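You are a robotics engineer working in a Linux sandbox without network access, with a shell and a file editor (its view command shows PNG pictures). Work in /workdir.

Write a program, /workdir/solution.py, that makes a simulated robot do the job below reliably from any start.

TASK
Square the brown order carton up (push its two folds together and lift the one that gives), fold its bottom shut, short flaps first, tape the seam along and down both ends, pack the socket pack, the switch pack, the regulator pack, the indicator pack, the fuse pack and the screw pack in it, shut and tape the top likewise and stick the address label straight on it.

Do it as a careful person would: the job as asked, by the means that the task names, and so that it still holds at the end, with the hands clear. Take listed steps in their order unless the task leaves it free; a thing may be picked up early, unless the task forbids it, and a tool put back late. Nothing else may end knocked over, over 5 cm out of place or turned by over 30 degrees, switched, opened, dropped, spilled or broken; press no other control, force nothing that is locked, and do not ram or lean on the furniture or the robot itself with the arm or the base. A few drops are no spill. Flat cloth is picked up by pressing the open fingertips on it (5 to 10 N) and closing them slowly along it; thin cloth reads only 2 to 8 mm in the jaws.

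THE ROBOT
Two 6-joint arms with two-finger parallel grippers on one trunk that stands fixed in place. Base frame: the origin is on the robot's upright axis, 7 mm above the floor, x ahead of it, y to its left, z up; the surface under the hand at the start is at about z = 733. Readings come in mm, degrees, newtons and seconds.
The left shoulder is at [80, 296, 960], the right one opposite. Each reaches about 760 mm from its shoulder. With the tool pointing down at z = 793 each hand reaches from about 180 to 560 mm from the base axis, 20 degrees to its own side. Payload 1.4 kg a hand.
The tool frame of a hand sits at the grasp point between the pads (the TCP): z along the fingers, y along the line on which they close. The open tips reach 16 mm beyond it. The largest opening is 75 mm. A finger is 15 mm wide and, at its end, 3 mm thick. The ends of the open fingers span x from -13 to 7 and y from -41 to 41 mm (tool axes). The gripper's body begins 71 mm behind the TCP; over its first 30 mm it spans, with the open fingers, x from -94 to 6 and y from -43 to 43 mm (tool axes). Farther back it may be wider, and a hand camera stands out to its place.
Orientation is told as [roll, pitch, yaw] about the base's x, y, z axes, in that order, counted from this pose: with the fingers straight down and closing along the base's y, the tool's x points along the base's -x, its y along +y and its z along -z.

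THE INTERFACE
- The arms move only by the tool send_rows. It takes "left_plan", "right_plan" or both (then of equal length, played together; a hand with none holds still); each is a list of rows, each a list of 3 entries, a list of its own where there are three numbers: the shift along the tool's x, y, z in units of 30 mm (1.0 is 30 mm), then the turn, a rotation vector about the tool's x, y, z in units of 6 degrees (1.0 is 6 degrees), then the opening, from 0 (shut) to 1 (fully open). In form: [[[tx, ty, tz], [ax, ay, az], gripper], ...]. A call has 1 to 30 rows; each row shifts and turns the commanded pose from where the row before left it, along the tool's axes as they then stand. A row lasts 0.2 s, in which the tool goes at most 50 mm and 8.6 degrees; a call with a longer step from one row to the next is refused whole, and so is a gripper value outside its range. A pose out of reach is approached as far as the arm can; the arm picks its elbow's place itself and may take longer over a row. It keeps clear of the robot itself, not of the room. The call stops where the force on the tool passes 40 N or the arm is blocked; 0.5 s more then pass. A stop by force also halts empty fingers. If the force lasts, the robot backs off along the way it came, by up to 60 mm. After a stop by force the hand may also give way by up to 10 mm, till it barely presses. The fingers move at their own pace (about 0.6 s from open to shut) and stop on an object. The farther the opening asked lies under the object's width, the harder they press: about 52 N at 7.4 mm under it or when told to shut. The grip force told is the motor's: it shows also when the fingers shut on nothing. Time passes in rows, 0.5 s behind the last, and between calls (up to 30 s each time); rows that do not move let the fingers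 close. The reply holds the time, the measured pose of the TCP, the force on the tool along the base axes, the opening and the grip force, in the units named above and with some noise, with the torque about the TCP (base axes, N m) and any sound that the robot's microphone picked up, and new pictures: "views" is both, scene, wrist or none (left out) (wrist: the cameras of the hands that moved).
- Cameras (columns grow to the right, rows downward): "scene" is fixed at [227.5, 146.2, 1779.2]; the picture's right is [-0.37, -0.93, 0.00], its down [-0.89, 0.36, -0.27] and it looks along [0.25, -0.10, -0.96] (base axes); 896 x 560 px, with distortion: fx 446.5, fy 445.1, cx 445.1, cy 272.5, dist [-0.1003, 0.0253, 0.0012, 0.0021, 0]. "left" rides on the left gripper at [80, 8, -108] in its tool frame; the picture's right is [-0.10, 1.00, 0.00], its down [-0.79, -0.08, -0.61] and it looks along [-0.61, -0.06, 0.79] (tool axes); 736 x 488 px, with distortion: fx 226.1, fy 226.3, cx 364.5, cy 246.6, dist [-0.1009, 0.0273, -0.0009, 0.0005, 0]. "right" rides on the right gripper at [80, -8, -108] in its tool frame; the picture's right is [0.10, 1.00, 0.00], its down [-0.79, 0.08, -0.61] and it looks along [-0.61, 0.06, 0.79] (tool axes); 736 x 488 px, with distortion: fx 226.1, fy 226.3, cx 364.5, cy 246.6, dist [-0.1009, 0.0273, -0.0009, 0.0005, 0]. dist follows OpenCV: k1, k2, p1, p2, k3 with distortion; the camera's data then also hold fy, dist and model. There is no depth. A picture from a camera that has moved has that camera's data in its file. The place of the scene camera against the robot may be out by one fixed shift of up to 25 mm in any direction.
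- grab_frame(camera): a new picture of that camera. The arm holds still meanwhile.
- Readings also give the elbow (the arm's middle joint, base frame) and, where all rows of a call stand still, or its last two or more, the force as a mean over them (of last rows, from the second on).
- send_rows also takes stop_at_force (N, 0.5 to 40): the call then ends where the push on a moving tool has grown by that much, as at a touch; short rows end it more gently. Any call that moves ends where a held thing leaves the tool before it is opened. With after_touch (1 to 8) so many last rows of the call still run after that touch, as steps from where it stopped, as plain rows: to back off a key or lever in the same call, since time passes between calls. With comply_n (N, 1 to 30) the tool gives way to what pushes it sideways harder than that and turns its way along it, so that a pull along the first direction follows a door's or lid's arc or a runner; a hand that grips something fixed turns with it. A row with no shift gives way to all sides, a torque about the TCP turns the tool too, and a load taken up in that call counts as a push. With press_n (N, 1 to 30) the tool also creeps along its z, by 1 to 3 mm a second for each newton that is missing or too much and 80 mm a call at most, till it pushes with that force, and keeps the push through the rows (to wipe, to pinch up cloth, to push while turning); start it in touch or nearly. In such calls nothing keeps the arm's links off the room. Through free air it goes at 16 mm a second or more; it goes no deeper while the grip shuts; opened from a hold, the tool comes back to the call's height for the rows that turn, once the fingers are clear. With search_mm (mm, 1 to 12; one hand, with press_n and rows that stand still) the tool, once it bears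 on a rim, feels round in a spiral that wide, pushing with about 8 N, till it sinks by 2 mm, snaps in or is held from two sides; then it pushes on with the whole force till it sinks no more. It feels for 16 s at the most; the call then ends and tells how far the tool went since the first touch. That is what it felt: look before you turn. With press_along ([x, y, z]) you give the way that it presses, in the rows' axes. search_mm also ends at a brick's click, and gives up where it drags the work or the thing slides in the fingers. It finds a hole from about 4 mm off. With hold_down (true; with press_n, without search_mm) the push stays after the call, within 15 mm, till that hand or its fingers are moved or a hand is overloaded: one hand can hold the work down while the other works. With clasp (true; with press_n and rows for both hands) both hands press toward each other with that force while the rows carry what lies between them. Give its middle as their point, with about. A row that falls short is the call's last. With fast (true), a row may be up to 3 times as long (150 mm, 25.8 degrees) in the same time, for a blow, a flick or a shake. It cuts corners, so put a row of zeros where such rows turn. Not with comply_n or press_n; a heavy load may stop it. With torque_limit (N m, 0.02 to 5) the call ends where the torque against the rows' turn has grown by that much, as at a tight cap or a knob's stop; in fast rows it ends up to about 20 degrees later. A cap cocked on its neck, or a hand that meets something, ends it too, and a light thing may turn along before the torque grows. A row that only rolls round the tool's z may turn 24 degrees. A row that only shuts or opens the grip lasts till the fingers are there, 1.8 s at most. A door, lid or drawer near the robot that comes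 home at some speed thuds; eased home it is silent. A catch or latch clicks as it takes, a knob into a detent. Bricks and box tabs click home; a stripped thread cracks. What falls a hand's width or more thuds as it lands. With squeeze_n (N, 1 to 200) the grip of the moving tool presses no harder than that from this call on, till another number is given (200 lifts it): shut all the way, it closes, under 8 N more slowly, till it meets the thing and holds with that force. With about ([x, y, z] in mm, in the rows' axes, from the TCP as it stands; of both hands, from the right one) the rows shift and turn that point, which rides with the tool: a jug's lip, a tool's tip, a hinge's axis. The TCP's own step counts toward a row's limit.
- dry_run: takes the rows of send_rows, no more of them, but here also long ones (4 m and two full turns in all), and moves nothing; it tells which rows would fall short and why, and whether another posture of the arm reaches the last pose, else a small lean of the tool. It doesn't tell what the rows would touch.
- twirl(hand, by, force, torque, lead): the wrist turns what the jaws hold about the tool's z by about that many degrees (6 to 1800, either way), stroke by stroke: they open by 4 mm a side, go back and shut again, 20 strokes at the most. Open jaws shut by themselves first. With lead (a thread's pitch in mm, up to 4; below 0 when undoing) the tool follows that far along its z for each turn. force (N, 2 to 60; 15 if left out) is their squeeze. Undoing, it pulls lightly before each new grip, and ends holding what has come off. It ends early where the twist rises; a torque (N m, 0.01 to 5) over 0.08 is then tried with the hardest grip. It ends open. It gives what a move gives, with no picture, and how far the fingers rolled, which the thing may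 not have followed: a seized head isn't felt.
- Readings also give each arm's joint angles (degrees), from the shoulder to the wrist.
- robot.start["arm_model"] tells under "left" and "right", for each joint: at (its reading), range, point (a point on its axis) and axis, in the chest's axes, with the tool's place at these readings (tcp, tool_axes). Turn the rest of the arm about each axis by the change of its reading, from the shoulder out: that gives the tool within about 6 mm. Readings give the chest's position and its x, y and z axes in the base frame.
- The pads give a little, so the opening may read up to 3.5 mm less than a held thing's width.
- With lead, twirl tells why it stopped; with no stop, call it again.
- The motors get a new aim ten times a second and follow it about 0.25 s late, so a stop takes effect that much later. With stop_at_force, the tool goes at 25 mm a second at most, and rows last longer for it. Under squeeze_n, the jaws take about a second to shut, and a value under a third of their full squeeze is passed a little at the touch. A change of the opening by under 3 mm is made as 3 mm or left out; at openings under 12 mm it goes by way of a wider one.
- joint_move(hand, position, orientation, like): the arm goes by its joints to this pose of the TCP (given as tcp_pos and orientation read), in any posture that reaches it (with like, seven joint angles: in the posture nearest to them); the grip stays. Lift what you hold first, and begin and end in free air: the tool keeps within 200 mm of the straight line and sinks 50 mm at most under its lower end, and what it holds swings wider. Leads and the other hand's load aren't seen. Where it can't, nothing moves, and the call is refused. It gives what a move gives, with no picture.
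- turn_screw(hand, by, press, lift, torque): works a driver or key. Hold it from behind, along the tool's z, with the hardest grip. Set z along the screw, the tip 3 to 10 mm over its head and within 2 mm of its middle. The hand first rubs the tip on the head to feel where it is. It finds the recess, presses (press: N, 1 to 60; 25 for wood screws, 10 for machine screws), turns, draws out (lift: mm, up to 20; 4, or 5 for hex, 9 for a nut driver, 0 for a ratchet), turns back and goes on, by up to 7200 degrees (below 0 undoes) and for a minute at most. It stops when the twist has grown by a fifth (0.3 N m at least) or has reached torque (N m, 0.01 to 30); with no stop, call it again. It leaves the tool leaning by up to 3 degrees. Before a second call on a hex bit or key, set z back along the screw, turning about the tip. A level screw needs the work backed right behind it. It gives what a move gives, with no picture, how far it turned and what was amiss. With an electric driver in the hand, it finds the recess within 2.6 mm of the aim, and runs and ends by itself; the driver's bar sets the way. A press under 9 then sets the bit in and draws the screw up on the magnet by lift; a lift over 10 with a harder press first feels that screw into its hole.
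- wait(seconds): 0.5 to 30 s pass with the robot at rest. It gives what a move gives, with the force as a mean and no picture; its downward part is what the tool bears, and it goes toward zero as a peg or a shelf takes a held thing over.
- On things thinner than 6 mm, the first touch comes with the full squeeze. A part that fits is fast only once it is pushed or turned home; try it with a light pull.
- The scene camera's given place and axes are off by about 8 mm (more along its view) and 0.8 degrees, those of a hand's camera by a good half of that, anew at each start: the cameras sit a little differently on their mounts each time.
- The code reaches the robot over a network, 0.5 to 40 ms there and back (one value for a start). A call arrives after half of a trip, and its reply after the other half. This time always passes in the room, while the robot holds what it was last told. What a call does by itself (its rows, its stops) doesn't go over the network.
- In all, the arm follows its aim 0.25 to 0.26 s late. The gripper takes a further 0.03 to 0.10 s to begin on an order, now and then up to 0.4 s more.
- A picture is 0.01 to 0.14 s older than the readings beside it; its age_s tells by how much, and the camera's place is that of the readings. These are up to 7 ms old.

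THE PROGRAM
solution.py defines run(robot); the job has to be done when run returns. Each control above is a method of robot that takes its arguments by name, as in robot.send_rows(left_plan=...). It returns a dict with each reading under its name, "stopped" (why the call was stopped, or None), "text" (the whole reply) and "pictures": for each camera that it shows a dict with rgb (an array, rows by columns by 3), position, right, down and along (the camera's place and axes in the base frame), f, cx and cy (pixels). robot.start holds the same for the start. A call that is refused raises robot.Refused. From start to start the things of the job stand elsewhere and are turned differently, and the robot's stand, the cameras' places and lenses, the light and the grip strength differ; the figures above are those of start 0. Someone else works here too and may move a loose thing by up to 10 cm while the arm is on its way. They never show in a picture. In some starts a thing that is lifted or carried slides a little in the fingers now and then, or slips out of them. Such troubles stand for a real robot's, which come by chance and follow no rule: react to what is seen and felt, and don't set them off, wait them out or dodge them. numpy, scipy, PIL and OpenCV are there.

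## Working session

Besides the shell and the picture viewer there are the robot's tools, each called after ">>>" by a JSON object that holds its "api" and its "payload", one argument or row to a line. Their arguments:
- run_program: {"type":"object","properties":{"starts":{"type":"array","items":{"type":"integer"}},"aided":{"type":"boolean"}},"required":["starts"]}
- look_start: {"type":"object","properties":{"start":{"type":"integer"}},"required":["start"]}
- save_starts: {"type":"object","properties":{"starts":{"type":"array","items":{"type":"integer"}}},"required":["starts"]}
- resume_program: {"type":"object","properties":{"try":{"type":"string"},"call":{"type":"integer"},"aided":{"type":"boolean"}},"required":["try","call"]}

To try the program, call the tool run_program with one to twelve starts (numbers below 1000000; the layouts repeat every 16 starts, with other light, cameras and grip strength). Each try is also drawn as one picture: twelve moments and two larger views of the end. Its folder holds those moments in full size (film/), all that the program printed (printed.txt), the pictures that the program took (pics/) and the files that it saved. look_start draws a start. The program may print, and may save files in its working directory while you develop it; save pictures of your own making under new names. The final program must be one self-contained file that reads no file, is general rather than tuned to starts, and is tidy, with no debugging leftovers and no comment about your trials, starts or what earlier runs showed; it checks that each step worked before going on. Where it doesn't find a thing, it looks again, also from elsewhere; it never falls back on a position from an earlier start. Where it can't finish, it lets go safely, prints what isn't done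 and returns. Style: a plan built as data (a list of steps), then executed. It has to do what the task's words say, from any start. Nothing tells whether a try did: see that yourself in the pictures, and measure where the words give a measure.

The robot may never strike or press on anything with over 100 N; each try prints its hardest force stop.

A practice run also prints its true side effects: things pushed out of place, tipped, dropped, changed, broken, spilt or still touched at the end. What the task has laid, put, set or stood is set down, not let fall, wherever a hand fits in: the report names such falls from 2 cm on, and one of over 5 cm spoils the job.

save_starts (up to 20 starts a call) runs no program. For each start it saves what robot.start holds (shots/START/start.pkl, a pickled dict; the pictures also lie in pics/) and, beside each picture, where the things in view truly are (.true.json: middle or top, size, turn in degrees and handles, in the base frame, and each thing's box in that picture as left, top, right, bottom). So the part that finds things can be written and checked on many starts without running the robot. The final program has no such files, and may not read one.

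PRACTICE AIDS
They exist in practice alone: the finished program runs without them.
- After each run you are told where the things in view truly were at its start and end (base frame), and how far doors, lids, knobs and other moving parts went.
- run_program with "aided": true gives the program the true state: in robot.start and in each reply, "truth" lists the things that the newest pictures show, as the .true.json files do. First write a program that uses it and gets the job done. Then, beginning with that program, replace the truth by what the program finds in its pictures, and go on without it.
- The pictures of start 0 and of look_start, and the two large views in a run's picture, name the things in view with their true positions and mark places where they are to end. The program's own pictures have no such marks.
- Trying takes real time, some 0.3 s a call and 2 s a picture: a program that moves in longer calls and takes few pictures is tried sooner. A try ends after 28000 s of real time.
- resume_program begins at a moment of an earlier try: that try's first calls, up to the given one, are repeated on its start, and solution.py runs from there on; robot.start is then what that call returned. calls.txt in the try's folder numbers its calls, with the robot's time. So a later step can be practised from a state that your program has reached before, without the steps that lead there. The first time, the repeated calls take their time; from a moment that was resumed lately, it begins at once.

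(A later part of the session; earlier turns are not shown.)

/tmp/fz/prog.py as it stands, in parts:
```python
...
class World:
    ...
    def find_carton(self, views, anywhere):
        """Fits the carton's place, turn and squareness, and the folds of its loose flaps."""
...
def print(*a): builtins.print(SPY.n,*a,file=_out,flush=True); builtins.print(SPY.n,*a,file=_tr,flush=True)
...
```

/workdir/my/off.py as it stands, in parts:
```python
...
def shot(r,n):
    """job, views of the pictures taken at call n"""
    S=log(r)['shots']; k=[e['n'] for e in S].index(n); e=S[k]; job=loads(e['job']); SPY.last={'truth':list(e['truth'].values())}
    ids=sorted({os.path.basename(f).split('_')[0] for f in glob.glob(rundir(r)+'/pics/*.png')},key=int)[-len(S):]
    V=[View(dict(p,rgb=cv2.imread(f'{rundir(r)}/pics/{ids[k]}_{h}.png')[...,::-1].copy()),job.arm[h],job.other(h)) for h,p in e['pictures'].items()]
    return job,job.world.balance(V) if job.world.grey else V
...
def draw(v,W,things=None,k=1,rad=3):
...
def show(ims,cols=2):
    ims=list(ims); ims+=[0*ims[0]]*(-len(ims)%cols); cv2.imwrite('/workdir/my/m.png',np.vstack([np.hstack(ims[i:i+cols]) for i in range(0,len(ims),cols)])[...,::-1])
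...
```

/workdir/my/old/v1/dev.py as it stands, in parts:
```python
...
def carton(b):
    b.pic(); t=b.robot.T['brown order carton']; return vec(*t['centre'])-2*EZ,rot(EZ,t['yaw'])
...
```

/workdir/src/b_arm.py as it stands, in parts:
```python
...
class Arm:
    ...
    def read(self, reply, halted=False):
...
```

View /workdir/runs/102_start155/film.png

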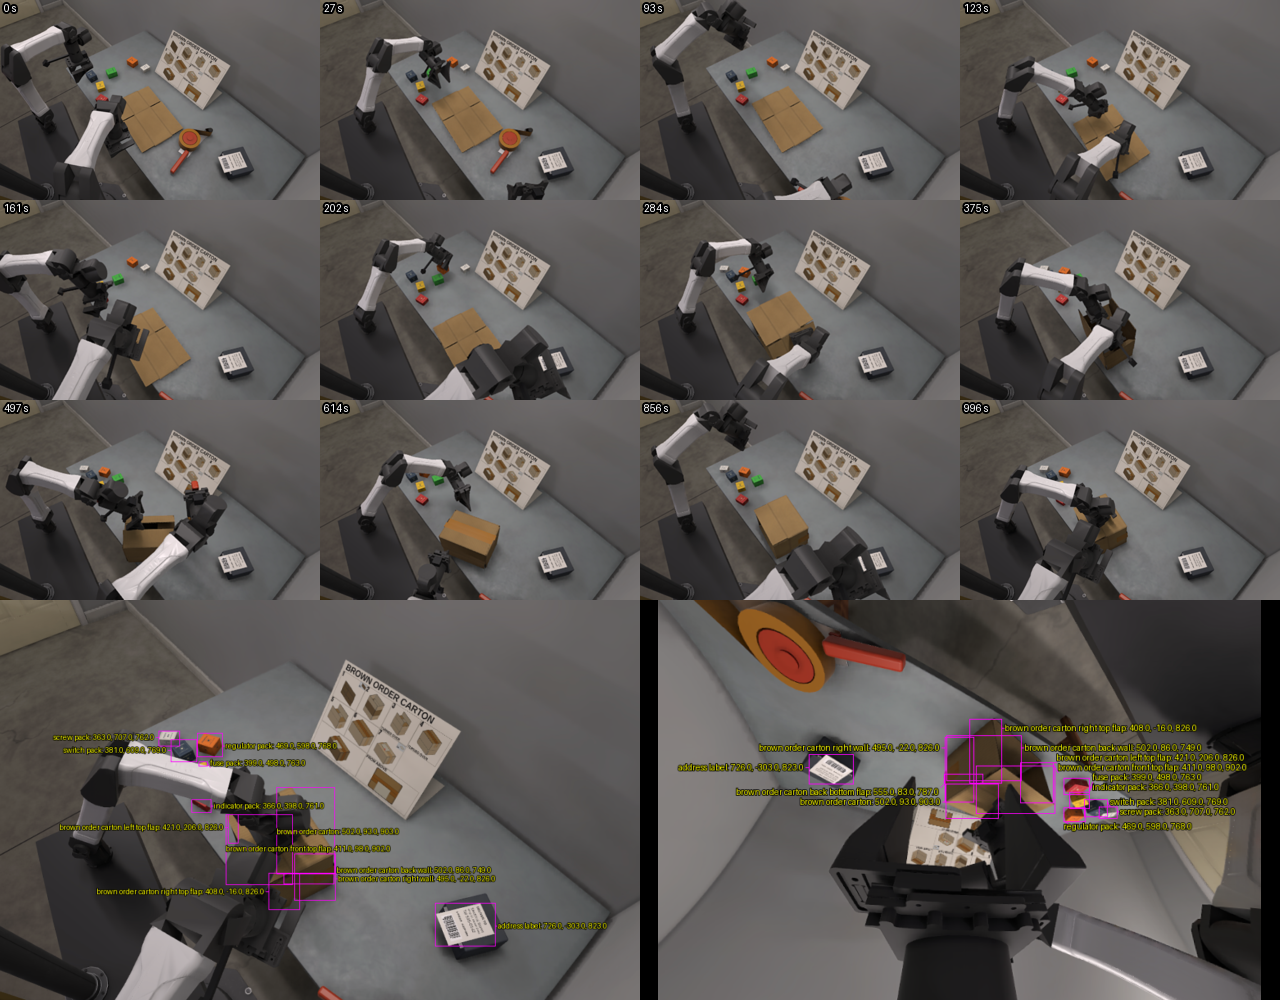

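```bash
cd /workdir && awk '/== 13/,/== 15/' runs/102_start155/trace.txt | cut -c1-220; awk '/== 15/,0' runs/102_start155/trace.txt | head -24 | cut -c1-200; echo; awk '/== 27/,/== 28/' runs/102_start164/trace.txt | cut -c1-200
```

```text
275 == 13 tip the carton on its side t632 real 1042
277    span 228 lw87 lb92 rb91 fb90
278    turned [-3 -4 5] [1 -3 0] [488 118 847] [490 -105 843] turn 179
282    see carton [458 3 1] d [-2 -7 1] 0.57 err [-57 -9 0] lw87 lb90 fb90
282 == 14 stand the carton on its bottom t654 real 1065
284    span 227 lw87 lb90 rb90 fb90
285    turned [8 -4 28] [13 -1 35] [519 118 826] [524 -105 826] turn -180
289    see carton [469 4 2 90 -0 0 0 -0] d [9 -6 2] 0.56 err [27 -7 0] lw87 lb90 fb90
289 == 15 pack the socket pack t676 real 1088
289 == 15 pack the socket pack t676 real 1088
293    see carton [446 67 0 90 -0 0 0 0] d [1 -8 0] 0.48 err [27 -9 0] lw87 rb90 fb90
295    see socket [515 491 -94] d [-1 -1 0] 0.71 err [0 -1 1] 
296      reach 1.6 0.2 2.6 lw87 lb90 fb90
298    took socket pack miss [1 1 0] width 60.7 held err [2 1 1]
300    see carton [448 67 -1 90 -0 0 -0 0] d [2 -0 -1] 0.44 err [29 -9 -0] lw87 lb90 rb90 fb90
300    see socket [0 0 0] d [0 0 0] 0.00 held err [2 -1 -2] 
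302    near 0 [4 8 113] 9 [38 48 78 46 106 -54] pitch 98
304   >> ['stopped in row 15 (left hand): the force on the tool passed its limit at 41 N (the readings are from after the stop); the commanded pose is now the me']
304 pack the socket pack: stopped in row 15 (left hand): the force on the tool passed its limit at 41 N (the readings are from after the stop); the commanded pose is now the measured one
310    down [0 0 1] held err [-1 2 -4]
321    see carton [449 73 -0 89 -0 -0 -0 0] d [2 6 0] 0.46 err [29 -7 1] lw87
321    see tape [394 -291 -67] d [-5 -2 2] 0.64 err [2 -2 0] 
321    see label [724 -303 -20] d [-0 -0 0] 0.89 err [-0 -2 0] 
321    see socket [513 490 -93] d [-3 -2 0] 0.81 err [-0 0 1] 
321    see switch [378 610 8] d [-0 0 0] 0.84 err [-2 -0 0] 
321    see regulator [468 600 38] d [-4 -1 2] 0.74 err [-0 0 2] 
321    see indicator [364 400 23] d [-0 -0 -1] 0.79 err [-1 0 -1] 
321    see fuse [397 500 -9] d [-0 -0 -0] 0.79 err [-1 1 -0] 
321    see screw [361 708 54] d [2 -4 0] 0.77 err [-1 -1 0] 
323    see socket [513 489 -93] d [0 -1 -0] 0.71 err [0 -1 1] 
324      reach -0.1 0.9 0.3 lw87 bb90 lb90 fb90
326    took socket pack miss [-0 1 -3] width 60.7 held err [2 1 -4]
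328    see carton [448 70 -1 90 -0 -0 -0 0] d [-1 -3 -1] 0.43 err [27 -10 0] lw87 lb90 rb90 fb90

591 == 27 put the tape gun back t1394 real 1989
593    see tape [341 -317 -93] d [-4 -3 1] 0.43 err [3 -1 0] 
594      reach -0.4 -1.4 2.8 lw87 bb90 bt90 lt90 ft90
596    took tape gun miss [0 -2 2] width 21.9 held err [2 1 3]
598   >> ['stopped in row 8 (right hand): the arm was blocked; the commanded pose is now the measured one']
598 put the tape gun back: stopped in row 8 (right hand): the arm was blocked; the commanded pose is now the measured one
604    down [5 -10 21] held err [-6 1 24]
615    see carton [410 85 -7 92 90 90 90 90] d [-0 1 -0] 0.74 err [-0 -4 0] lt90
615    see tape [341 -338 -91] d [-4 -10 2] 0.68 err [-0 -4 1] 
615    see label [541 -353 -10] d [0 0 -0] 0.79 err [0 -2 0] 
617    see tape [343 -335 -91] d [1 3 -0] 0.42 err [1 -1 1] 
618      reach 0.4 -0.0 1.3 lt90
620    took tape gun miss [1 0 0] width 21.9 held err [-1 3 1]
623    down [1 2 2] held err [-0 1 2]
627    see tape [424 -166 3] d [-1 0 -1] 0.50 err [0 2 -1] 
627 == 28 lay the address label on t1472 real 2078
```

```bash
cd /workdir && cat src/e_job.py; cat my/off.py
```

```text
# ---------------------------------------------------------------- getting about and looking

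HOME = (-10, 0, 90, 60, 90, 0)
VIAS = [HOME, (-30, 10, 90, 10, 60, 0), (15, -10, 80, 50, 90, 0)]
# Postures that show the table from many sides, so that the arms' own errors come out.
SURVEY = [(12, 14, 147, -34, 43, 58), (52, -16, 136, 17, 110, 49), (4, 30, 101, -8, 24, 91), (4, 36, 91, 79, 55, 77),
          (-23, 27, 110, 73, 64, 33), (21, 30, 83, 39, 51, 13), (-19, 40, 78, 67, 26, -78), (-34, -12, 142, -5, 22, -67),
          (-23, 9, 137, -21, 48, -63), (23, 30, 87, 55, 52, -107), (44, -15, 137, 49, 116, -108)]
OVERVIEW = [(20, -8, 112, 60, 128, -96), (40, 9, 70, 79, 119, -101), (1, 14, 50, 78, 118, -79)]


class Job(Rig):
    """The robot together with what it knows of the room."""

    def __init__(self, robot):
        super().__init__(robot)
        self.world = World(self.arm)
        self.station = self.gun_home = None

    def other(self, hand):
        return self.right if hand == "left" else self.left

    def scene(self, *without):
        return Scene([BODY, self.world.tabletop(0, 900, -1700, 50, -60, 0), *self.world.solids(*without)])

    def ease(self, hand, ways, scene, skip=TIP_BALLS):
        """How well some poses suit the arm: the least of its room and of twice its joints' slack."""
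        arm = self.arm[hand]
        ease = 2 * min(map(arm.slack, ways))
        return ease - 100 if ease < 0 else min(ease, *(scene.room(arm.balls(way)[skip:ARM_BALLS]) for way in ways))

    def easiest(self, hand, make, options, *without, enough=16):
        """Of the options for a function that makes ways, the first that suits well, or else the best."""
        scene = self.scene(*without)
        ease, ways = first_good(((self.ease(hand, ways, scene), ways) for ways in itertools.starmap(make, options)), enough)
        if ease < 8 or VERBOSE: print('  !ease', hand, round(ease))  #DEV
        return ways

    def easiest_pair(self, make, shared, options, *without, enough=16):
        """The same for both hands, which also have to agree on one of the shared options."""
        scene = self.scene(*without)

        def pair(choice):
            eases, ways = zip(*(first_good(((self.ease(hand, ways, scene), ways) for option in options
                                            for ways in [make(hand, choice, *option)]), enough) for hand in HANDS))
            return min(eases), dict(zip(HANDS, ways))

        ease, ways = first_good(map(pair, shared), enough)
        if ease < 8 or VERBOSE: print('  !ease', round(ease), [(w[0].point, round(-57 * math.asin(w[0].R[2, 2]))) for w in ways.values()])  #DEV
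        return ways

    def route(self, hand, goal, others):
        """The shortest chain of joint moves that keeps clear of the room and of the other arm's balls."""
        arm, scene = self.arm[hand], self.scene()
        ends = [arm.goal.but(force=NOTHING), goal]
        vias = [end.but(up * EZ - back * end.R[:, 2]) for end in ends for up, back in ((35, 0), (70, 0), (150, 0), (40, 80))]
        vias += [arm.posture(arm.joints(end) - (0, lift, 0, 0, 0, 0)) for end in ends for lift in (9, 20, 45)]
        nodes = ends + [via.but(grip=goal.grip) for via in vias + list(map(arm.posture, VIAS)) if arm.slack(via) > 1]
        joints = list(map(arm.joints, nodes))

        def rooms(way):
            grip = goal.grip if norm(way.p - arm.goal.p) > 70 else None
            spheres = arm.balls(way.but(grip=grip))
            return vec(*scene.rooms(spheres), apart(spheres, others) - 15, arm.leeway(arm.joints(way), grip) + 8)

        tight = [(end.p, np.minimum(rooms(end), 16) - 4) for end in ends]

        def needed(way):
            return np.minimum(22, np.min([had + .12 * norm(way.p - p) for p, had in tight], 0))

        @lru_cache(None)
        def spare(i, j):
            ways = map(arm.posture, np.linspace(joints[i], joints[j], 3 + int(length(i, j) / 3)))
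            return min((rooms(way) - needed(way)).min() for way in ways)

        def length(i, j):
            return norm((joints[i] - joints[j]) * (1, 1, 1, .6, .5, .4))

        chains = [(0, *between, 1) for count in range(3) for between in itertools.permutations(range(2, len(nodes)), count)]
        chains.sort(key=lambda stops: sum(map(length, stops, stops[1:])) + 5 * len(stops))
        best = first_good(((min(map(spare, stops, stops[1:])), stops) for stops in chains), 0)
        if best[0] < 0 or tight[1][1].min() < 1: print('  !route', hand, round(best[0]), best[1], [round(t[1].min()) + 4 for t in tight], goal.point)  #DEV
        if best[0] < -25:
            raise Trouble(f"the {hand} hand has no free way")
        return [nodes[i] for i in best[1][1:]]

    def travel(self, **goals):
        """Through free air; both hands go at once where they cannot meet."""
        where = {hand: arm.balls(arm.goal) for hand, arm in self.arm.items()}
        paths = {}
        for hand in sorted(goals, key=lambda hand: -apart(self.arm[hand].balls(goals[hand]), where[self.other(hand).hand])):
            arm = self.arm[hand]
            pace = (28, 4.5) if arm.load[0] > 2 else (38, 6.8)
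            paths[hand] = arm.swing(self.route(hand, goals[hand], where[self.other(hand).hand]), *pace)
            where[hand] = arm.balls(goals[hand])
        if len(paths) == 2 and all(apart(*(self.arm[hand].balls(path[min(i, len(path) - 1)]) for hand, path in paths.items())) > 40
                                   for i in range(max(map(len, paths.values())))):
            self.play(paths)
        else:
            for hand, path in paths.items():
                self.play({hand: path})
        for hand in goals:
            if norm(self.arm[hand].point() - self.arm[hand].goal.point) > 18:
                raise Trouble(f"the {hand} hand is held up")

    def go_home(self, *hands):
        self.travel(**{hand: self.arm[hand].posture(HOME) for hand in hands})

    def shoot(self, *hands):
        pictures = self.pictures(hands)
        return [View(pictures[hand], self.arm[hand], self.other(hand)) for hand in hands]

    def views(self, *hands):
        return self.world.balance(self.shoot(*hands))

    def gaze(self, hand, target):
        """A pose from which the hand's camera looks down on the target."""
        line = (target - shoulder(hand)) * (1, 1, 0)
        radius = np.clip(norm(line) - 310, 150, 280)
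        eye = shoulder(hand) * (1, 1, 0) + unit(line) * radius + (self.world.level + 390) * EZ
        return Way(eye, aim(bearing(line), min(76, bearing((norm(line) - radius, eye[2] - target[2])) + 16)), CAMERA, 75)

    def behold(self, thing):
        """Views of a thing from both empty hands."""
        hands = [hand for hand, arm in self.arm.items() if not arm.load[0]]
        self.travel(**{hand: self.gaze(hand, thing.corners().mean(0)) for hand in hands})
        return self.views(*hands)

    def overview(self):
        views, hands = [], [hand for hand, arm in self.arm.items() if not arm.load[0]]
        for q in OVERVIEW:
            self.travel(**{hand: self.arm[hand].posture(q, 75) for hand in hands})
            views += self.views(*hands)
        return views

    def find(self, thing, views=None):
        """Finds a thing in these views, or from over it, or else from all round."""
        if not any(self.world.find(thing, look()) for look in
                   [lambda: views] * bool(views) + [partial(self.behold, thing), self.overview]):
            raise Trouble(f"the {thing.name} is nowhere to be seen")

    def approach(self, thing, **goals):
        """Goes to poses beside a thing and makes sure that the thing is still there; gives the views from there."""
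        before = thing.x.copy()
        self.travel(**goals)
        views = self.views(*goals)
        if self.world.find(thing, views, False):
            return views
        self.find(thing)
        if abs(thing.x - before)[:3].max() > 15:
            raise Trouble(f"the {thing.name} lies elsewhere now")
        self.travel(**goals)
        return self.views(*goals)


def survey(job):
    views = []
    job.swing(**{hand: arm.posture(HOME, 75) for hand, arm in job.arm.items()})
    for q in SURVEY + OVERVIEW:
        job.swing(**{hand: arm.posture(q) for hand, arm in job.arm.items()})
        views += job.shoot(*HANDS)
    job.world.survey(views)
    job.station = choose_station(job.world)
    for arm in job.arm.values():
        arm.rest()


def choose_station(world):
    """Where the carton is worked on: between the arms, well on the table and clear of the feeder."""
    edge = world.corner[:2] @ cs(world.corner[2]) / cs(world.corner[2])[0]
    x = np.clip(edge + 110, 425, 460)
    return vec(x, max(10, *(y + 305 - max(0, far - x - 100) for far, y, _ in world.feeder.corners())), 0)
"""offline loader"""
import pickle,glob,sys,time,os
sys.path.insert(0,'/workdir/my'); os.makedirs('/tmp/off',exist_ok=True); os.chdir('/tmp/off')
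for f in sorted(glob.glob('/workdir/src/*.py'))+['/workdir/my/dev.py']: exec(compile(open(f).read(),f,'exec'))
from builtins import print
SPY=types.SimpleNamespace(n=0,last={})
def rundir(r): return glob.glob(f'/workdir/runs/{r}')[0]
def log(r): return pickle.load(open(rundir(r)+'/log.pkl','rb'))
def shot(r,n):
    """job, views of the pictures taken at call n"""
    S=log(r)['shots']; k=[e['n'] for e in S].index(n); e=S[k]; job=loads(e['job']); SPY.last={'truth':list(e['truth'].values())}
    ids=sorted({os.path.basename(f).split('_')[0] for f in glob.glob(rundir(r)+'/pics/*.png')},key=int)[-len(S):]
    V=[View(dict(p,rgb=cv2.imread(f'{rundir(r)}/pics/{ids[k]}_{h}.png')[...,::-1].copy()),job.arm[h],job.other(h)) for h,p in e['pictures'].items()]
    return job,job.world.balance(V) if job.world.grey else V
def load(s):
    L=pickle.load(open(glob.glob(f'/workdir/runs/{"059" if s<8 else "060"}_start{s}/log.pkl')[0],'rb')); T={t['name']:t for e in L for t in e['r'].get('truth',[])}
    A={h:Arm(h,L[0]['r']) for h in HANDS}; V=[]
    for e in L:
        if 'left' not in e['r'].get('pictures',{}): continue
        for h,a in A.items(): a.sent=e['arms'][h]['sent']; a.read(e['r'])
        for h,o in zip(HANDS,HANDS[::-1]): V.append(View(e['r']['pictures'][h],A[h],A[o]))
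    return A,V,T
def draw(v,W,things=None,k=1,rad=3):
    i=cv2.resize(v.rgb,None,fx=k,fy=k,interpolation=cv2.INTER_CUBIC); eye=v.pose()[0]
    for t in things or W.things:
        for c,sd in t.parts():
            C=sd.reshape(-1,3)
            for a,b in outline(sd,eye):
                P=(v.project(np.linspace(C[a],C[b],8))+.5)*k-.5; P=P[abs(P).max(1)<3000]
                if len(P)>1: cv2.polylines(i,[(P*16).astype(np.int32)],False,(0,255,255),1,cv2.LINE_AA,4)
        if rad:
            for r in edges(v,t,W.things,rad)[0][2]: cv2.circle(i,tuple(((r[:2]/r[2]*v.focus+v.middle+.5)*k).astype(int).tolist()),2,(255,0,255),-1)
    return i
def show(ims,cols=2):
    ims=list(ims); ims+=[0*ims[0]]*(-len(ims)%cols); cv2.imwrite('/workdir/my/m.png',np.vstack([np.hstack(ims[i:i+cols]) for i in range(0,len(ims),cols)])[...,::-1])
def mockjob(L):
    job=Job(types.SimpleNamespace(start=pickle.load(open(f'/workdir/shots/{L}/start.pkl','rb')))); W=job.world
    W.level,X,tr,W.board.x,W.corner=pickle.load(open(f'/tmp/cal{L}.pkl','rb'))
    for t,x in zip(W.things,X): t.x=x
    for a,x in zip(W.arms.values(),tr): a.trim=x
    job.station=choose_station(W); return job
def freefit(v,W):
    p0,R0=v.pose(); best=(-1,)
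    things=[t for t in W.things if not t.holder]; C=[t.corners() for t in things]
    for s in ((0,0,0),(12,0,0),(12,0,-12),(0,0,-12),(22,0,-5)):
        x=vec(*s,0,0,0)
        for rad in (14,9,6,4,3):
            v.pose=lambda x=x:(p0+x[:3],from_rotvec(x[3:])@R0)
            M=[edges(v,t,W.things,rad)[0] for t in things]
            x,r=solve(lambda x:np.concatenate([misses((p0+x[:3],from_rotvec(x[3:])@R0),c,m) for c,m in zip(C,M)]),x,vec(15,15,15,3,3,3),max(.8,rad/5),3,np.zeros(6))
        best=max(best,(np.exp(-r*r/2).sum(),list(x)))
    x=vec(*best[1]); v.pose=lambda:(p0+x[:3],from_rotvec(x[3:])@R0); tcp=v.arm.place(v.q)[0]
    return round(best[0]),x,x[:3]+(from_rotvec(x[3:])-np.eye(3))@(tcp-p0)
def plot(x,Y,title='',w=420,h=250):
    im=np.full((h,w,3),255,np.uint8); Y=np.array(Y).reshape(len(x),-1); lo,hi=min(Y.min(),0),max(Y.max(),0); x0,x1=min(x),max(x)
    X=lambda v:int(35+(v-x0)/(x1-x0+1e-9)*(w-45)); Z=lambda v:int(h-20-(v-lo)/(hi-lo+1e-9)*(h-40))
    def ticks(a,b): st=min(s for s in (.1,.2,.5,1,2,5,10,20,50,100,200,500) if (b-a)/s<8); return np.arange(math.ceil(a/st)*st,b+1e-9,st)
    for t in ticks(lo,hi): cv2.line(im,(35,Z(t)),(w,Z(t)),(215,215,215) if t else (120,120,120)); cv2.putText(im,'%g'%round(t,1),(2,Z(t)+4),0,.4,(0,0,0))
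    for t in ticks(x0,x1): cv2.line(im,(X(t),15),(X(t),h-15),(215,215,215)); cv2.putText(im,'%g'%round(t,1),(X(t)-10,h-3),0,.4,(0,0,0))
    for y,c in zip(Y.T,((255,0,0),(0,160,0),(0,0,255),(200,150,0))):
        for a,b in zip(x,y): cv2.circle(im,(X(a),Z(b)),2,c,-1)
    cv2.putText(im,title,(40,12),0,.45,(0,0,0)); return im
```

```bash
cd /workdir && cat src/d_world.py
```

```text
# ---------------------------------------------------------------- the things of the job

PACKS = {"socket pack": ("green", (50, 62, 44)), "switch pack": ("navy", (50, 62, 44)),
         "regulator pack": ("orange", (50, 60, 42)), "indicator pack": ("red", (48, 60, 28)),
         "fuse pack": ("yellow", (48, 60, 32)), "screw pack": ("white", (40, 55, 30))}
# The carton, outside: half its length and width, its board, and a flap's length.
LONG, WIDE, BOARD, FLAP = 113.5, 78.5, 3.5, 75.0
# How high the short flaps' creases lie over the table.
UPTURNED_RIM, UPRIGHT_RIM = 178.0, 106.0
# The length of the table; a wall stands at its right end.
TABLE = 1400


def pack_shape(colour, size):
    x, y, z = size
    return [(colour, block(-x / 2, x / 2, -y / 2, y / 2, z - .1 if colour == "white" else 0, z))]


def pack_builds(name):
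    """A pack's shapes: lying on its broad face, and standing on either narrow one."""
    colour, (x, y, z) = PACKS[name]
    return [partial(pack_shape, colour, size) for size in ((x, y, z), (z, y, x), (z, x, y))]


def size_of(pack):
    return pack.build.args[1]


def lying_carton(opening):
    """The carton on its front wall, top flaps towards x; its end walls stand at the opening angle."""
    c, s = cs(opening)
    inner = [vec(110, BOARD), vec(-110, BOARD), vec(-110 - 150 * c, BOARD + 150 * s), vec(110 - 150 * c, BOARD + 150 * s)]
    walls = []
    for a, b, half in zip(inner, inner[1:] + inner[:1], (128.5, 125, 128.5, 125)):
        out = BOARD * unit(vec(a[1] - b[1], b[0] - a[0]))
        walls.append(("brown", prism([a, b, b + out, a + out], -half, half)[..., [2, 0, 1]]))
    return walls


def standing_carton(rim, opening, *folds):
    """The carton with four flaps up, folded by these angles: the left, right, far and near one."""
    parts = [block(-WIDE, WIDE, -LONG, LONG, 0, BOARD)] if rim == UPRIGHT_RIM else []
    for side, fold in zip((90, -90, 0, 180), folds):
        out, half, height = (LONG, WIDE, rim) if side % 180 else (WIDE, LONG, rim + BOARD)
        flap = block(-BOARD / 2, BOARD / 2, BOARD - half, half - BOARD, 0, FLAP) @ rot(EY, -fold).T
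        parts += [solid @ rot(EZ, side).T for solid in (block(out - BOARD, out, -half, half, 0, height),
                                                        flap + (out - BOARD / 2, 0, height))]
    return [("brown", solid - solid[..., :1] * cs(opening)[0] * EY) for solid in parts]


def tipped_carton():
    """The carton on its back wall, its shut bottom towards x."""
    return [("brown", block(-100, 85, -LONG, LONG, 0, 2 * WIDE))]


# The carton's shape, and what shapes it at first, after each quarter turn away from the robot.
STANCES = [(lying_carton, (90,)), (partial(standing_carton, UPTURNED_RIM), (90, 0, 0, 0, 0)),
           (tipped_carton, ()), (partial(standing_carton, UPRIGHT_RIM), (90, 0, 0, 0, 0))]
LYING, UPTURNED, TIPPED, UPRIGHT = range(4)
GUN_BULK = [(-45, 0, 30, 16), (-10, 0, 30, 16), (103, 0, 30, 28), (153, 0, 30, 28), (103, 50, 30, 28),
            (153, 50, 30, 28), (195, -15, 27, 25), (233, -33, 15, 14), (233, -33, 45, 14)]


def gun_shape():
    """The tape gun on its side, from the middle of its handle: head, roll, hub and handle."""
    return [(None, prism([(50, -30), (247, -45), (247, -19), (150, 50)], 0, 54)),
            ("amber", prism(disc(128.5, 25, 53), 5.5, 54.5)), ("scarlet", prism(disc(128.5, 25, 33), 54, 55)),
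            ("scarlet", block(-59.5, 67, -10, 10, 15, 44.5))]


def feeder_shape():
    """The feeder, from the middle of its label, whose free end lies towards -x."""
    return [(None, block(-33, 85, -60, 60, 0, 75)), ("white", block(-57, 57, -38, 38, 75.4, 75.5))]


def board_shape():
    """The board with the instructions, from the middle of its foot."""
    return [("white", block(0, 2, -211, 211, 6, 307) @ rot(EY, 30).T)]


class World:
    """Where the things are, as far as the hands' cameras have shown."""

    def __init__(self, arms):
        self.arms, self.level, self.grey, self.limits = arms, 741.0, {}, colours()
        self.carton, self.stance = Thing("carton", self, lying_carton, (0, 0, 0, 2)), LYING
        self.gun = Thing("tape gun", self, gun_shape, weight=(4.5, vec(115, 15, 26)), bulk=GUN_BULK)
        self.feeder = Thing("label feeder", self, feeder_shape)
        self.board = Thing("board", self, board_shape)
        self.packs = [Thing(name, self, pack_builds(name)[0], weight=(.8, z / 2 * EZ),
                            bulk=[(i * (x / 2 - 11), j * (y / 2 - 11), 14, 14) for i in (-1, 1) for j in (-1, 1)])
                      for name, (_, (x, y, z)) in PACKS.items()]
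        self.things = [self.carton, self.gun, self.feeder, *self.packs]
        self.corner, self.loose = NOTHING, ()

    def pose(self, x):
        return vec(x[0], x[1], self.level), rot(EZ, x[2])

    def tabletop(self, *bounds):
        """A block in the axes of the table, counted from its near left corner."""
        origin, axes = self.pose(self.corner)
        return origin + block(*bounds) @ axes.T

    def brinks(self):
        return [self.tabletop(-500, 0, -1800, 200), self.tabletop(-500, 900, -20, 400)]

    def solids(self, *without):
        standing = [thing for thing in (*self.things, self.board) if thing not in without and thing.holder is None]
        return [self.tabletop(-600, 900, -TABLE - 300, -TABLE, 0, 900),
                *(solid for thing in standing for _, solid in thing.parts())]

    def learn_colours(self, views):
        spots = GRID[65:165:2, 80:330:2] + self.level * EZ
        for hand, arm in self.arms.items():
            own = [view for view in views if view.arm is arm]
            tint = np.median([view.tint() for view in own], 0)
            shades = np.vstack([lookup(view.rgb, pixels)[lookup(view.free, pixels) > .9]
                                for view in own for pixels in [view.project(spots)]]) / tint
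            self.grey[hand] = tint * np.median(shades.max(1)[shades.min(1) > .75 * shades.max(1)])
        self.balance(views)
        green, brown = (np.median(hue_image(np.vstack([view.rgb[view.mask[colour] > 0][::9] / view.grey
                                                       for view in views])[None])[0], 0) for colour in ("green", "brown"))
        self.limits = colours(float(np.clip(green[0] - 119, -9, 9)), float(brown[1]))
        self.balance(views)

    def balance(self, views):
        for view in views:
            view.balance(self.grey[view.arm.hand], self.limits)
        return views

    def adjust(self, residuals, x, spread, noise, rounds):
        """Fits both arms' trims together with some further unknowns."""
        left, right = self.arms.values()

        def whole(y):
            left.trim, right.trim = y[:21].copy(), y[21:42].copy()
            return residuals(y[42:])

        y, _ = solve(whole, np.concatenate([left.trim, right.trim, x]), np.concatenate([TRIM_SPREAD, TRIM_SPREAD, spread]),
                     noise, rounds, np.concatenate([TRIM, TRIM, x]))
        return y[42:]

    def trim_roughly(self, views):
        marks = [landmark(views, colour) for colour in ("green", "yellow", "red", "orange")]

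        def residuals(x):
            poses = {view: view.pose() for view in views}
            return 226 * np.concatenate([unit((point - poses[view][0]) @ poses[view][1]) - ray
                                         for point, (_, sights) in zip(x.reshape(-1, 3), marks) for view, ray in sights])

        x = np.concatenate([point for point, _ in marks])
        for noise in (15, 4):
            x = self.adjust(residuals, x, np.tile((60, 60, 8), len(marks)), noise, 3)

    def trim_finely(self, views, things, radii):
        for radius in radii:
            matches = [(view, k, match) for view in views for k, thing in enumerate(things)
                       for match, _ in [edges(view, thing, self.things, radius)] if len(match[0])]

            def residuals(x):
                self.level, halos = x[-1], x[3::4]
                for thing, values in zip(things, x[:-1].reshape(-1, 4)):
                    thing.x[:3] = values[:3]
                poses, corners = {view: view.pose() for view in views}, [thing.corners() for thing in things]
                return np.concatenate([misses(poses[view], corners[k], match) - halos[k]
                                       for view, k, match in matches])

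            x = vec(*np.ravel([(*thing.x[:3], 0) for thing in things]), self.level)
            self.adjust(residuals, x, vec(*(20, 20, 10, .2) * len(things), 20), max(.8, radius / 5), 2)

    def spot(self, thing, views, known, exact=True):
        """Searches the whole table for a thing, away from those known; gives how well it fits."""
        allowed = np.ones(GRID.shape[:2], np.uint8)
        for other in known:
            for _, solid in other.parts() if other is not thing else ():
                paint(allowed, solid, 0)
        paint(allowed, np.vstack([self.board.corners(), self.board.corners() + 400 * EX]), 0)
        layers = {colour: self.level + solid[..., 2].max() for colour, solid in thing.build(*thing.x[3:]) if colour}
        yaws = range(-180, 180, 6) if thing is self.gun else range(-90, 90, 6)
        places, fits = search(thing, views, layers, yaws, cv2.erode(allowed, np.ones((7, 7)))), []
        thing.x[:3] = places[0]
        if not exact:
            return None
        for place in places:
            for turn in (0, 90) if thing in self.packs else (0,):
                thing.x[:3] = place + turn * EZ
                fits.append((refine(thing, views, known), list(thing.x)))
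        fit, thing.x[:] = max(fits)
        return fit

    def seek(self, thing, views):
        """The same, on each of the faces that the thing may lie on."""
        fits, builds = [], pack_builds(thing.name) if thing in self.packs and len(views) > 2 else [thing.build]
        for k, build in enumerate(builds):
            thing.build = build
            fits.append((self.spot(thing, views, self.things) - .04 * bool(k), k, list(thing.x)))
        fit, k, thing.x[:] = max(fits)
        thing.build = builds[k]
        return fit

    def find_board(self, views):
        """Fits the board, beginning where its brown drawings show."""
        def fit(x, y):
            self.board.x = vec(x - 55, y, 0)
            return refine(self.board, views, [], (24, 24, 20, 16, 12, 6, 3), vec(90, 90, 10)), self.board.x

        chart = cv2.blur(overhead(views, "brown", self.level + 90), (95, 45)) * (GRID[..., 0] > 620)
        places = [GRID.reshape(-1, 3)[chart.argmax(), :2], *itertools.product((770, 670, 870), range(-300, 401, 100))]
        self.board.x = first_good(itertools.starmap(fit, places), .6)[1]

    def find_corner(self, views):
        """The table's near edge and its ends: the lines along which the picture changes most."""
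        chart = np.log(overhead(views, "white", self.level) + .2)
        middles = np.array([thing.corners().mean(0) for thing in self.things])

        def contrast(point, inward, span):
            if ((middles - point) @ inward).min() < 15:
                return -np.inf
            line = point + np.arange(*span, 12)[:, None] * cross(EZ, inward)
            inner, outer = lookup(chart, np.array([np.maximum(line, (140, -999, 0)) + side * inward - GRID[0, 0]
                                                   for side in (4, -4)])[..., 1::-1] / CELL) * 255
            return np.clip(inner - outer, -.1, .15).sum()

        _, near, yaw = max((contrast(near * EX, heading(yaw), (-450, 650)), near, yaw)
                           for near in range(150, 460, 3) for yaw in np.arange(-22, 22, .5))
        along = heading(yaw + 90)
        ends = [near * EX + ((middles - near * EX) @ along).min() * along - spare * along for spare in range(190, 320, 3)]
        right = max(ends, key=lambda end: contrast(end, along, (-650, -20))
                    + sum(abs(contrast(end + TABLE * along, -along, (x, x + 200))) for x in (20, 220, 420)))
        self.corner = right + TABLE * along + yaw * EZ

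    def turn_carton_right(self, views):
        """Of the flat carton's two like turns, takes the one that has its flaps' slits in the right place."""
        origin, axes = self.carton.pose()
        other = vec(*(origin - 150 * axes[:, 1])[:2], wrap(self.carton.x[2] + 180), 2)

        def slits(x):
            origin, axes = self.carton.pose(x)
            points = origin + np.array([[(t, u, 11) for u in range(-56, -23)] for t in (-110, -90, -70, 70, 90, 110)]) @ axes.T
            lines = [line for view in views for pixels in [view.project(points)]
                     for line in lookup(view.rgb, pixels)[..., 0][lookup(view.free, pixels).min(1) > .5]]
            return np.mean([line.min() / (np.median(line) + 1e-6) for line in lines])

        self.carton.x = min(self.carton.x, other, key=slits)

    def survey(self, views):
        self.learn_colours(views)
        self.trim_roughly(views)
        self.find_board(views)
        for i, thing in enumerate(self.things):
            self.spot(thing, views, self.things[:i], False)
        self.turn_carton_right(views)
        self.trim_finely(views, self.things, (14, 8, 5))
        self.turn_carton_right(views)
        self.find_board(views)
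        fits = {thing: self.seek(thing, views) for thing in self.things[1:]}
        self.trim_finely(views, [self.carton, *(thing for thing in fits if fits[thing] > .25)], (4, 3))
        self.find_corner(views)

    def find_carton(self, views, anywhere):
        """Fits the carton's place, turn and squareness, and the folds of its loose flaps."""
        carton = self.carton
        stiff = self.stance == UPRIGHT or self.stance == UPTURNED and carton.x[4] > 60
        steps = vec(25, 25, 12, 20 if self.stance == LYING else .9 if stiff else 4,
                    *(30 if i in self.loose else .01 for i in range(4, 8)))[:len(carton.x)]
        if anywhere:
            cover(carton, views, "brown", steps)
        fit = refine(carton, views, self.things, spread=vec(15, 15, 10, *steps[3:] / 5))
        if stiff:
            carton.x[3] = np.clip(carton.x[3], 87, 93)
        return fit

    def stand(self, stance, place):
        self.stance, (self.carton.build, shape) = stance, STANCES[stance]
        self.carton.x = vec(*place[:3], *shape)

    def find(self, thing, views, anywhere=True):
        """Looks for a thing where it was and then everywhere; tells whether it was found."""
        before = thing.x.copy(), thing.build
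        if thing is self.carton:
            fit = self.find_carton(views, anywhere)
        else:
            fit = refine(thing, views, self.things, (12, 6, 3))
            if anywhere and (fit < .6 or thing in self.packs and len(views) > 2):
                near = thing.x.copy(), thing.build
                anew = self.seek(thing, views) - .1 * (norm((thing.x - near[0])[:2]) > 30)
                if anew < fit:
                    thing.x, thing.build = near
                fit = max(fit, anew)
        note(self, thing, before[0], fit)  #DEV
        found = fit >= .3 and (anywhere or abs(thing.x - before[0])[:3].max() < 12)
        if not found:
            thing.x, thing.build = before
        return found
```

```bash
cd /workdir && cat src/h_plan.py; cat my/dev.py | head -120
```

```text
# ---------------------------------------------------------------- the label

LABEL_SPOT = vec(28, 0, UPRIGHT_RIM + 2 * BOARD)


def label_place(job):
    """The first place to the left at which the carton leaves the tape gun's own place free."""
    gun, carton = job.world.gun, job.world.carton
    gap = gaps([gun.corners(job.gun_home)])
    places = [vec(job.station[0], y, 0, *carton.x[3:]) for y in range(0, 161, 20)]
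    return max(places, key=lambda x: min(45, gap(carton.corners(x)).min()))[:3]


def label_pose(views, origin, axes):
    """Where the label's middle lies in a plane and how it is turned there, if it is there."""
    spots = patch(60, 85)
    chart = np.mean([(lookup(view.rgb, view.project(origin + spots @ axes.T)) / view.grey).min(-1) for view in views], 0)
    dark, light = np.percentile(chart, (40, 92))
    white = cv2.morphologyEx(np.uint8(chart > .45 * dark + .55 * light), cv2.MORPH_CLOSE, np.ones((9, 9)))
    patches = cv2.findContours(white, cv2.RETR_EXTERNAL, cv2.CHAIN_APPROX_SIMPLE)[0]
    for middle, size, turn in map(cv2.minAreaRect, patches):
        if min(size) > 30: print('   label at', vec(*middle) + spots[0, 0, :2], '%.1f' % wrap(turn, 90), vec(*size), '%.1f %.1f' % (dark, light))  #DEV
        if light > 1.3 * dark and 60 < min(size) < 92 and 85 < max(size) < 140:
            return spots[0, 0] + vec(*middle, wrap(turn, 90))
    return None


def peel_label(job):
    feeder = job.world.feeder

    def peel(pitch):
        return [Way(vec(along - 57, 0, 75.5 + up), aim(0, pitch, 90), TIP, grip).on(*feeder.pose())
                for along, up, grip in ((-36, 58, 75), (-25, 0, 10 + pitch), (15, 2, 10 + pitch), (15, 6, 0), (13, 15, 0),
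                                        (9, 25, 0), (0, 35, 0), (-15, 50, 0), (-25, 70, 0), (-25, 150, 0))]

    options = [(20,), (28,), (36,), (44,)]
    job.approach(feeder, right=job.easiest("right", peel, options)[0])
    ways = job.easiest("right", peel, options)
    job.move(8, right=ways[:3])
    if not attempt(job, "pinch the label", lambda job: job.jaws("right", 0)) or job.right.width > 4:
        job.move(3, right=ways[2].but(-7 * ways[2].R[:, 2], grip=job.right.width + 4))
        job.jaws("right", 0)
    job.move(5, right=ways[3:])
    job.right.load, job.right.cargo = (.02, TIP), vec((0, 0, 45, 40), (0, 0, 85, 40))


def dab(job, along, push):
    """Ways that bring a left fingertip down on the label, so far from its middle."""
    way = Way(LABEL_SPOT + (0, along, 1), aim(-50, 50), PAD, 0).on(*job.world.carton.pose())
    return [way.but(15 * EZ), way, way.but(force=-push * EZ), way, way.but(15 * EZ)]


def lay_label(job):
    """Peels the label off, sees how it hangs in the jaws, lays it straight on the carton and pins it there."""
    carton, seat = job.world.carton, NOTHING

    def held(back, up, grip=0):
        axes = rot(EZ, -seat[2])
        point = LABEL_SPOT - axes @ vec(seat[0], 38 + back, -up)
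        return Way(point, axes @ aim(90, 30, 90), TIP, grip).on(*carton.pose())

    if not job.right.load[0]:
        peel_label(job)
    job.approach(carton, left=Way(LABEL_SPOT + (0, 170, 210), aim(-33, 45, 45), CAMERA, 0).on(*carton.pose()),
                 right=held(0, 130))
    job.move(8, right=held(0, 85))
    slope = carton.pose()[1] @ rot(EX, -33)
    seat = label_pose(job.views("left"), job.right.point(TIP) + 40 * slope[:, 1], slope)
    if seat is None:
        job.right.unload()
        raise Trouble("the label is not in the jaws")
    job.move(8, right=[held(0, 85), held(0, 8)])
    job.right.cargo = job.right.cargo[:0]
    job.travel(left=dab(job, 32, 0)[0].but(25 * EZ))
    job.move(6, left=dab(job, 32, 5) + dab(job, 7, 8)[:3])
    job.jaws("right", 11)
    job.right.unload()
    job.move(4, right=held(60, 8, 11))
    job.move(right=held(90, 50, 11))
    job.move(8, left=dab(job, 7, 0)[3:])


def rub_label(job):
    carton = job.world.carton
    ways = [way for along in (-12, -30, -47, 12, 30, 47) for way in dab(job, along, 5)]
    job.travel(left=ways[0])
    job.move(8, left=ways + [ways[-1].but(35 * EZ)])
    views = job.behold(carton)
    job.find(carton, views)
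    origin, axes = carton.pose()
    pose = label_pose(views, origin + axes @ LABEL_SPOT, axes)
    if pose is None or abs(pose[2]) > 6:
        raise Trouble("the label does not lie straight on the carton")


# ---------------------------------------------------------------- the plan

def station(job):
    return job.station


def closing(end):
    return [(f"set the carton for the {end} flaps", bring_carton, station),
            (f"fold the short {end} flaps", fold_flaps, True),
            (f"turn the carton for the {end} seam", bring_carton, tape_place),
            (f"fold the long {end} flaps", fold_flaps, False),
            (f"tape the {end} seam", tape_seam)]


def make_plan():
    return [("survey the table", survey),
            ("move the tape gun aside", park_gun),
            ("move the packs aside", gather_packs, True),
            ("slide the flat carton to the middle", slide_flat),
            ("bring the packs within reach", gather_packs, False),
            ("square the carton up", square_up),
            ("stand the carton bottom up", roll_over, LYING),
            *closing("bottom"),
            ("set the carton straight", bring_carton, station),
            ("tip the carton on its side", roll_over, UPTURNED),
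            ("stand the carton on its bottom", roll_over, TIPPED),
            *((f"pack the {name}", stow, name) for name in PACKS),
            *closing("top"),
            ("set the carton for the label", bring_carton, label_place),
            ("put the tape gun back", return_gun),
            ("lay the address label on", lay_label),
            ("press the label down", rub_label),
            ("take the hands away", Job.go_home, *HANDS)]


def retreat(job, arm):
    """A pose a little above the hand's present one and, where it can be, back along its fingers."""
    if arm.goal.p[2] > job.world.level + 320:
        return arm.goal
    back = NOTHING if arm.load[0] else 35 * arm.goal.R[:, 2]
    ways = [arm.goal.but(shift) for shift in (25 * EZ - back, 35 * EZ, 35 * EZ + 20 * EX, NOTHING)]
    return max(ways, key=lambda way: min(2, arm.slack(way)))


def let_go(job):
    """After some trouble: eases off, backs away, sets down what is held and looks at everything anew."""
    world = job.world
    held = {thing.holder.hand: thing for thing in world.things if thing.holder}
    for hand, thing in list(held.items()):
        if job.arm[hand].width < thing.grasp.grip - 8:
            part_with(held.pop(hand))
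    for arm in job.arm.values():
        arm.rest()
    job.move(**{hand: arm.goal.but(grip=arm.width + 15 if hand not in held and arm.width > arm.grip + 5 else None)
                for hand, arm in job.arm.items()})
    job.move(15, **{hand: retreat(job, arm) for hand, arm in job.arm.items()})
    job.anchor()
    for thing in held.values():
        put(job, thing, thing.source)
    views = job.behold(world.carton) + job.overview()
    for thing in world.things:
        world.find(thing, views)


def attempt(job, title, *actions):
    try:
        for action in actions:
            action(job)
    except Trouble as trouble:
        print(f"{title}: {trouble}")
        return False
    return True


def carry_out(job, step):
    title, action, *arguments = step

    def act(job):
        action(job, *arguments)

    return attempt(job, title, act) or any(attempt(job, title, let_go, act) for _ in range(TRIES - 1))


TRIES = 6


def run(robot):
    job, plan = Job(robot), make_plan()
    for i, step in enumerate(plan):
        if not carry_out(job, step):
            attempt(job, "let go", let_go)
            print("Not done:", "; ".join(title for title, *_ in plan[i:]))
            return

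# ======== dev wrapper
import builtins, pickle, base64, io, time, resource, types
np.set_printoptions(precision=0,suppress=True,linewidth=200,formatter={'float':lambda v:'%.0f'%v})
VERBOSE=False
_out=open('out.txt','w'); _tr=open('trace.txt','w')
def print(*a): builtins.print(SPY.n,*a,file=_out,flush=True); builtins.print(SPY.n,*a,file=_tr,flush=True)
def trace(tag,*a): builtins.print(SPY.n,'    ',tag,*['%.1f'%v for v in a],angles(),file=_tr,flush=True)
def peek(job,*hands): job.shoot(*hands)
def snap(job): job.call('send_rows',left_plan=[[[0,0,0],[0,0,0],job.left.grip/75]],views='scene'); SPY.log.append(dict(n=SPY.n,truth=now()))
class Spy:
    def __init__(s,robot): s.robot=robot; s.n=0; s.start=s.last=robot.start; s.Refused=robot.Refused; s.T={t['name']:t for t in robot.start.get('truth') or []}; s.log=[]; s.job=None; s.pic=0
    def __getattr__(s,name):
        def call(**kw):
            r=getattr(s.robot,name)(**kw); s.n+=1; s.last=r
            extra=[l[:150] for l in r['text'].split('\n') if l and not l.startswith(('time','left_','right_','chest','truth','pictures','stops so far')) and 'joints allow' not in l and len(l)<400 and '.png' not in l]
            if extra and all(l.startswith('heard: rip') for l in extra): trace(str(extra))
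            elif extra and not r.get('pictures'): print('  >>',extra)
            for t in r.get('truth') or []: s.T[t['name']]=t
            return r
        return call
def now(): return {t['name']:t for t in SPY.last.get('truth') or []}
def angles():
    return ' '.join(''.join(w[0] for w in n.split()[3:5])+'%d'%round(t['now']) for n,t in sorted(now().items(),key=lambda k:k[0][::-1]) if 'now' in t and abs(t['now'])>1.5 and 'back wall' not in n and 'right wall' not in n)
def walls():
    T=now(); g=lambda n:vec(*T.get('brown order carton '+n,{}).get('centre',(0,0,0)))
    d=g('left top flap')-g('left wall'); return '%s %s turn %d'%(g('left wall'),g('right wall'),bearing((d[0],-d[2])))
def tpose(T,thing):
    t=T.get({'carton':'brown order carton','tape gun':'red tape gun','label feeder':'address label'}.get(thing.name,thing.name))
    if t is None: return None
    c,y=vec(*t['centre']),t['yaw']
    if thing.name=='carton': return vec(*(c+heading(y+90)*(0,76.75,28.5,-76.75)[thing.world.stance])[:2],y+90)
    if thing.name=='tape gun': return vec(*(c-rot(EZ,y)@vec(93,18.5,0))[:2],y)
    return vec(*c[:2],y+90*(thing.name=='label feeder'))
def togauge(p,g): return vec(*(rot(EZ,g[2])[:2,:2]@(p[:2]-(450,100))+(450,100)+g[:2]),p[2]+g[2])
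def gauge(W,T):
    th=[t for t in W.packs+[W.carton,W.feeder] if tpose(T,t) is not None]; A=np.array([tpose(T,t) for t in th]); B=np.array([t.x[:2] for t in th])
    g=solve(lambda g:(np.array([togauge(a,g)[:2] for a in A])-B).ravel(),vec(*np.median(B-A[:,:2],0),0),vec(30,30,2),3,6)[0]
    return vec(*g,W.level-T['socket pack']['foot_top_z'][0])
def terr(thing,T):
    p=tpose(T,thing); g=getattr(thing.world,'gauge',None)
    if p is None or g is None: return ''
    if thing.holder:
        o,A=thing.pose(); t=T[{'tape gun':'red tape gun'}.get(thing.name,thing.name)]; c=vec(*togauge(vec(*t['centre']),g)[:2],t['centre'][2]+g[3])
        return 'held err %s'%((o+A@(vec(93,18.5,29) if thing.name=='tape gun' else thing.weight[1])-c)@A)
    e=thing.x[:3]-togauge(p,g); e[2]=wrap(e[2],180); return 'err %s'%e
def note(world,thing,before,fit):
    e=terr(thing,now()); d=(thing.x-before)[:3]
    line=('   see',thing.name.split()[0],thing.x,'d',d,'%.2f'%fit,e,angles() if thing.name=='carton' else 'STANDS %s'%(size_of(thing),) if thing in world.packs and stands(thing) else '')
    big=fit<.35 and not thing.holder or abs(d).max()>12 or (e and max(abs(int(v)) for v in e[e.index('[')+1:-1].split())>5)
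    print(*line) if big else builtins.print(SPY.n,*line,file=_tr,flush=True)
class _P(pickle.Pickler):
    def persistent_id(s,o):
        if isinstance(o,Spy): return 'SPY'
        if isinstance(o,(type,types.FunctionType)) and o is not partial and globals().get(o.__name__) is o: return o.__name__
class _U(pickle.Unpickler):
    def persistent_load(s,k): return globals()[k]
def dumps(o): f=io.BytesIO(); _P(f).dump(o); return f.getvalue()
def loads(b): return _U(io.BytesIO(b)).load()
def _pictures(job,hands,old=Rig.pictures):
    P=old(job,hands); heard,job.heard=job.heard,''
    SPY.log.append(dict(n=SPY.n,job=dumps(job),truth=now(),pictures={h:{k:v for k,v in p.items() if k!='rgb'} for h,p in P.items()})); job.heard=heard
    return P
Rig.pictures=_pictures
STATES=[]; LAST=99; FIRST=None
def before(job,i): pass
def after(job): pass
def run(robot):
    global SPY
    SPY=Spy(robot); plan=make_plan(); first=0; t0=time.time(); saved=[]
    if STATES:
        st=min((pickle.loads(base64.b64decode(s)) for s in STATES),key=lambda s:abs(s['time']-robot.start['time'])+sum(abs(s['tcp'][h]-robot.start[h+'_tcp_pos']).max() for h in HANDS))
        job,first,SPY.n=loads(st['job']),st['next'] if FIRST is None else FIRST,st['n']
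        print('resumed',round(st['time']-robot.start['time'],1),[st['tcp'][h]-robot.start[h+'_tcp_pos'] for h in HANDS])
        for a in job.arm.values(): a.read(robot.start)
        J=Job(SPY)
        for o,n in [(job,J),(job.world,J.world)]+[(a,b) for a in job.world.packs+job.world.things for b in J.world.things if a.name==b.name]:
            for k,v in vars(n).items(): vars(o).setdefault(k,v)
    else: job=Job(SPY)
    SPY.job=job
    try:
        for i,step in list(enumerate(plan))[first:LAST+1]:
            SPY.step=i; print('==',i,step[0],'t%d real %d'%(SPY.last['time'],time.time()-t0)); before(job,i)
            if not carry_out(job,step): print('FAILED'); return
            if i==0 and SPY.T:
                W=job.world; W.gauge=gauge(W,SPY.T); print('  gauge',W.gauge,'corner',W.corner,'station',job.station,*[terr(t,SPY.T)[4:] for t in W.things])
            job.heard=''; saved.append(dict(job=dumps(job),next=i+1,n=SPY.n,time=SPY.last['time'],tcp={h:a.told[0] for h,a in job.arm.items()}))
        after(job)
    except SystemExit: pass
    finally:
        print('== end t%d real %d'%(SPY.last['time'],time.time()-t0)); pickle.dump(dict(states=saved,shots=SPY.log),open('log.pkl','wb'))
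```

```bash
cd /workdir && grep -h turned runs/09[4-7]*/trace.txt runs/102*/trace.txt | awk '{print $NF}' | sort -n | uniq -c | tr '\n' ';'; echo; awk '/== 13/,/== 15/' runs/102_start156/trace.txt | cut -c1-160; cat > /tmp/a.py <<'E'
exec(open('/workdir/my/off.py').read())
ims=[]
for r,n in (('102_start155',282),('102_start155',289)):
    job,V=shot(r,n); W=job.world
    print(W.stance,W.carton.x,W.find_carton(V,True),W.carton.x)
    ims+=[draw(v,W,[W.carton])[40:400,100:640] for v in V]
show(ims)
E
python3 /tmp/a.py
```

```text
      5 -180;      4 -179;      1 -178;      1 -99;      1 -93;      5 -92;     23 -91;      3 -90;      1 87;     20 88;     12 89;      2 90;      6 178;     19 179;
263 == 13 tip the carton on its side t615 real 1027
265    span 230 lw87 lb92 rb92 fb90
266    turned [1 -2 4] [0 -3 -4] [453 122 847] [454 -101 839] turn 178
270    see carton [427 4 1] d [2 -6 1] 0.56 err [-55 -8 0] lw87 lb91 fb90
270 == 14 stand the carton on its bottom t638 real 1051
272    span 230 lw87 lb91 rb90 fb90
273    turned [5 -1 2] [-4 -2 -1] [429 122 820] [420 -101 821] turn -91
277    see carton [431 8 -3 90 0 0 0 0] d [6 -2 -3] 0.70 err [2 -3 -1] lw87
277 == 15 pack the socket pack t661 real 1076
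2 [460 10 0] 0.5710881814593064 [458 3 1]
3 [460 10 0 90 0 0 0 0] 0.558448215920992 [469 4 2 90 -0 0 0 -0]
```

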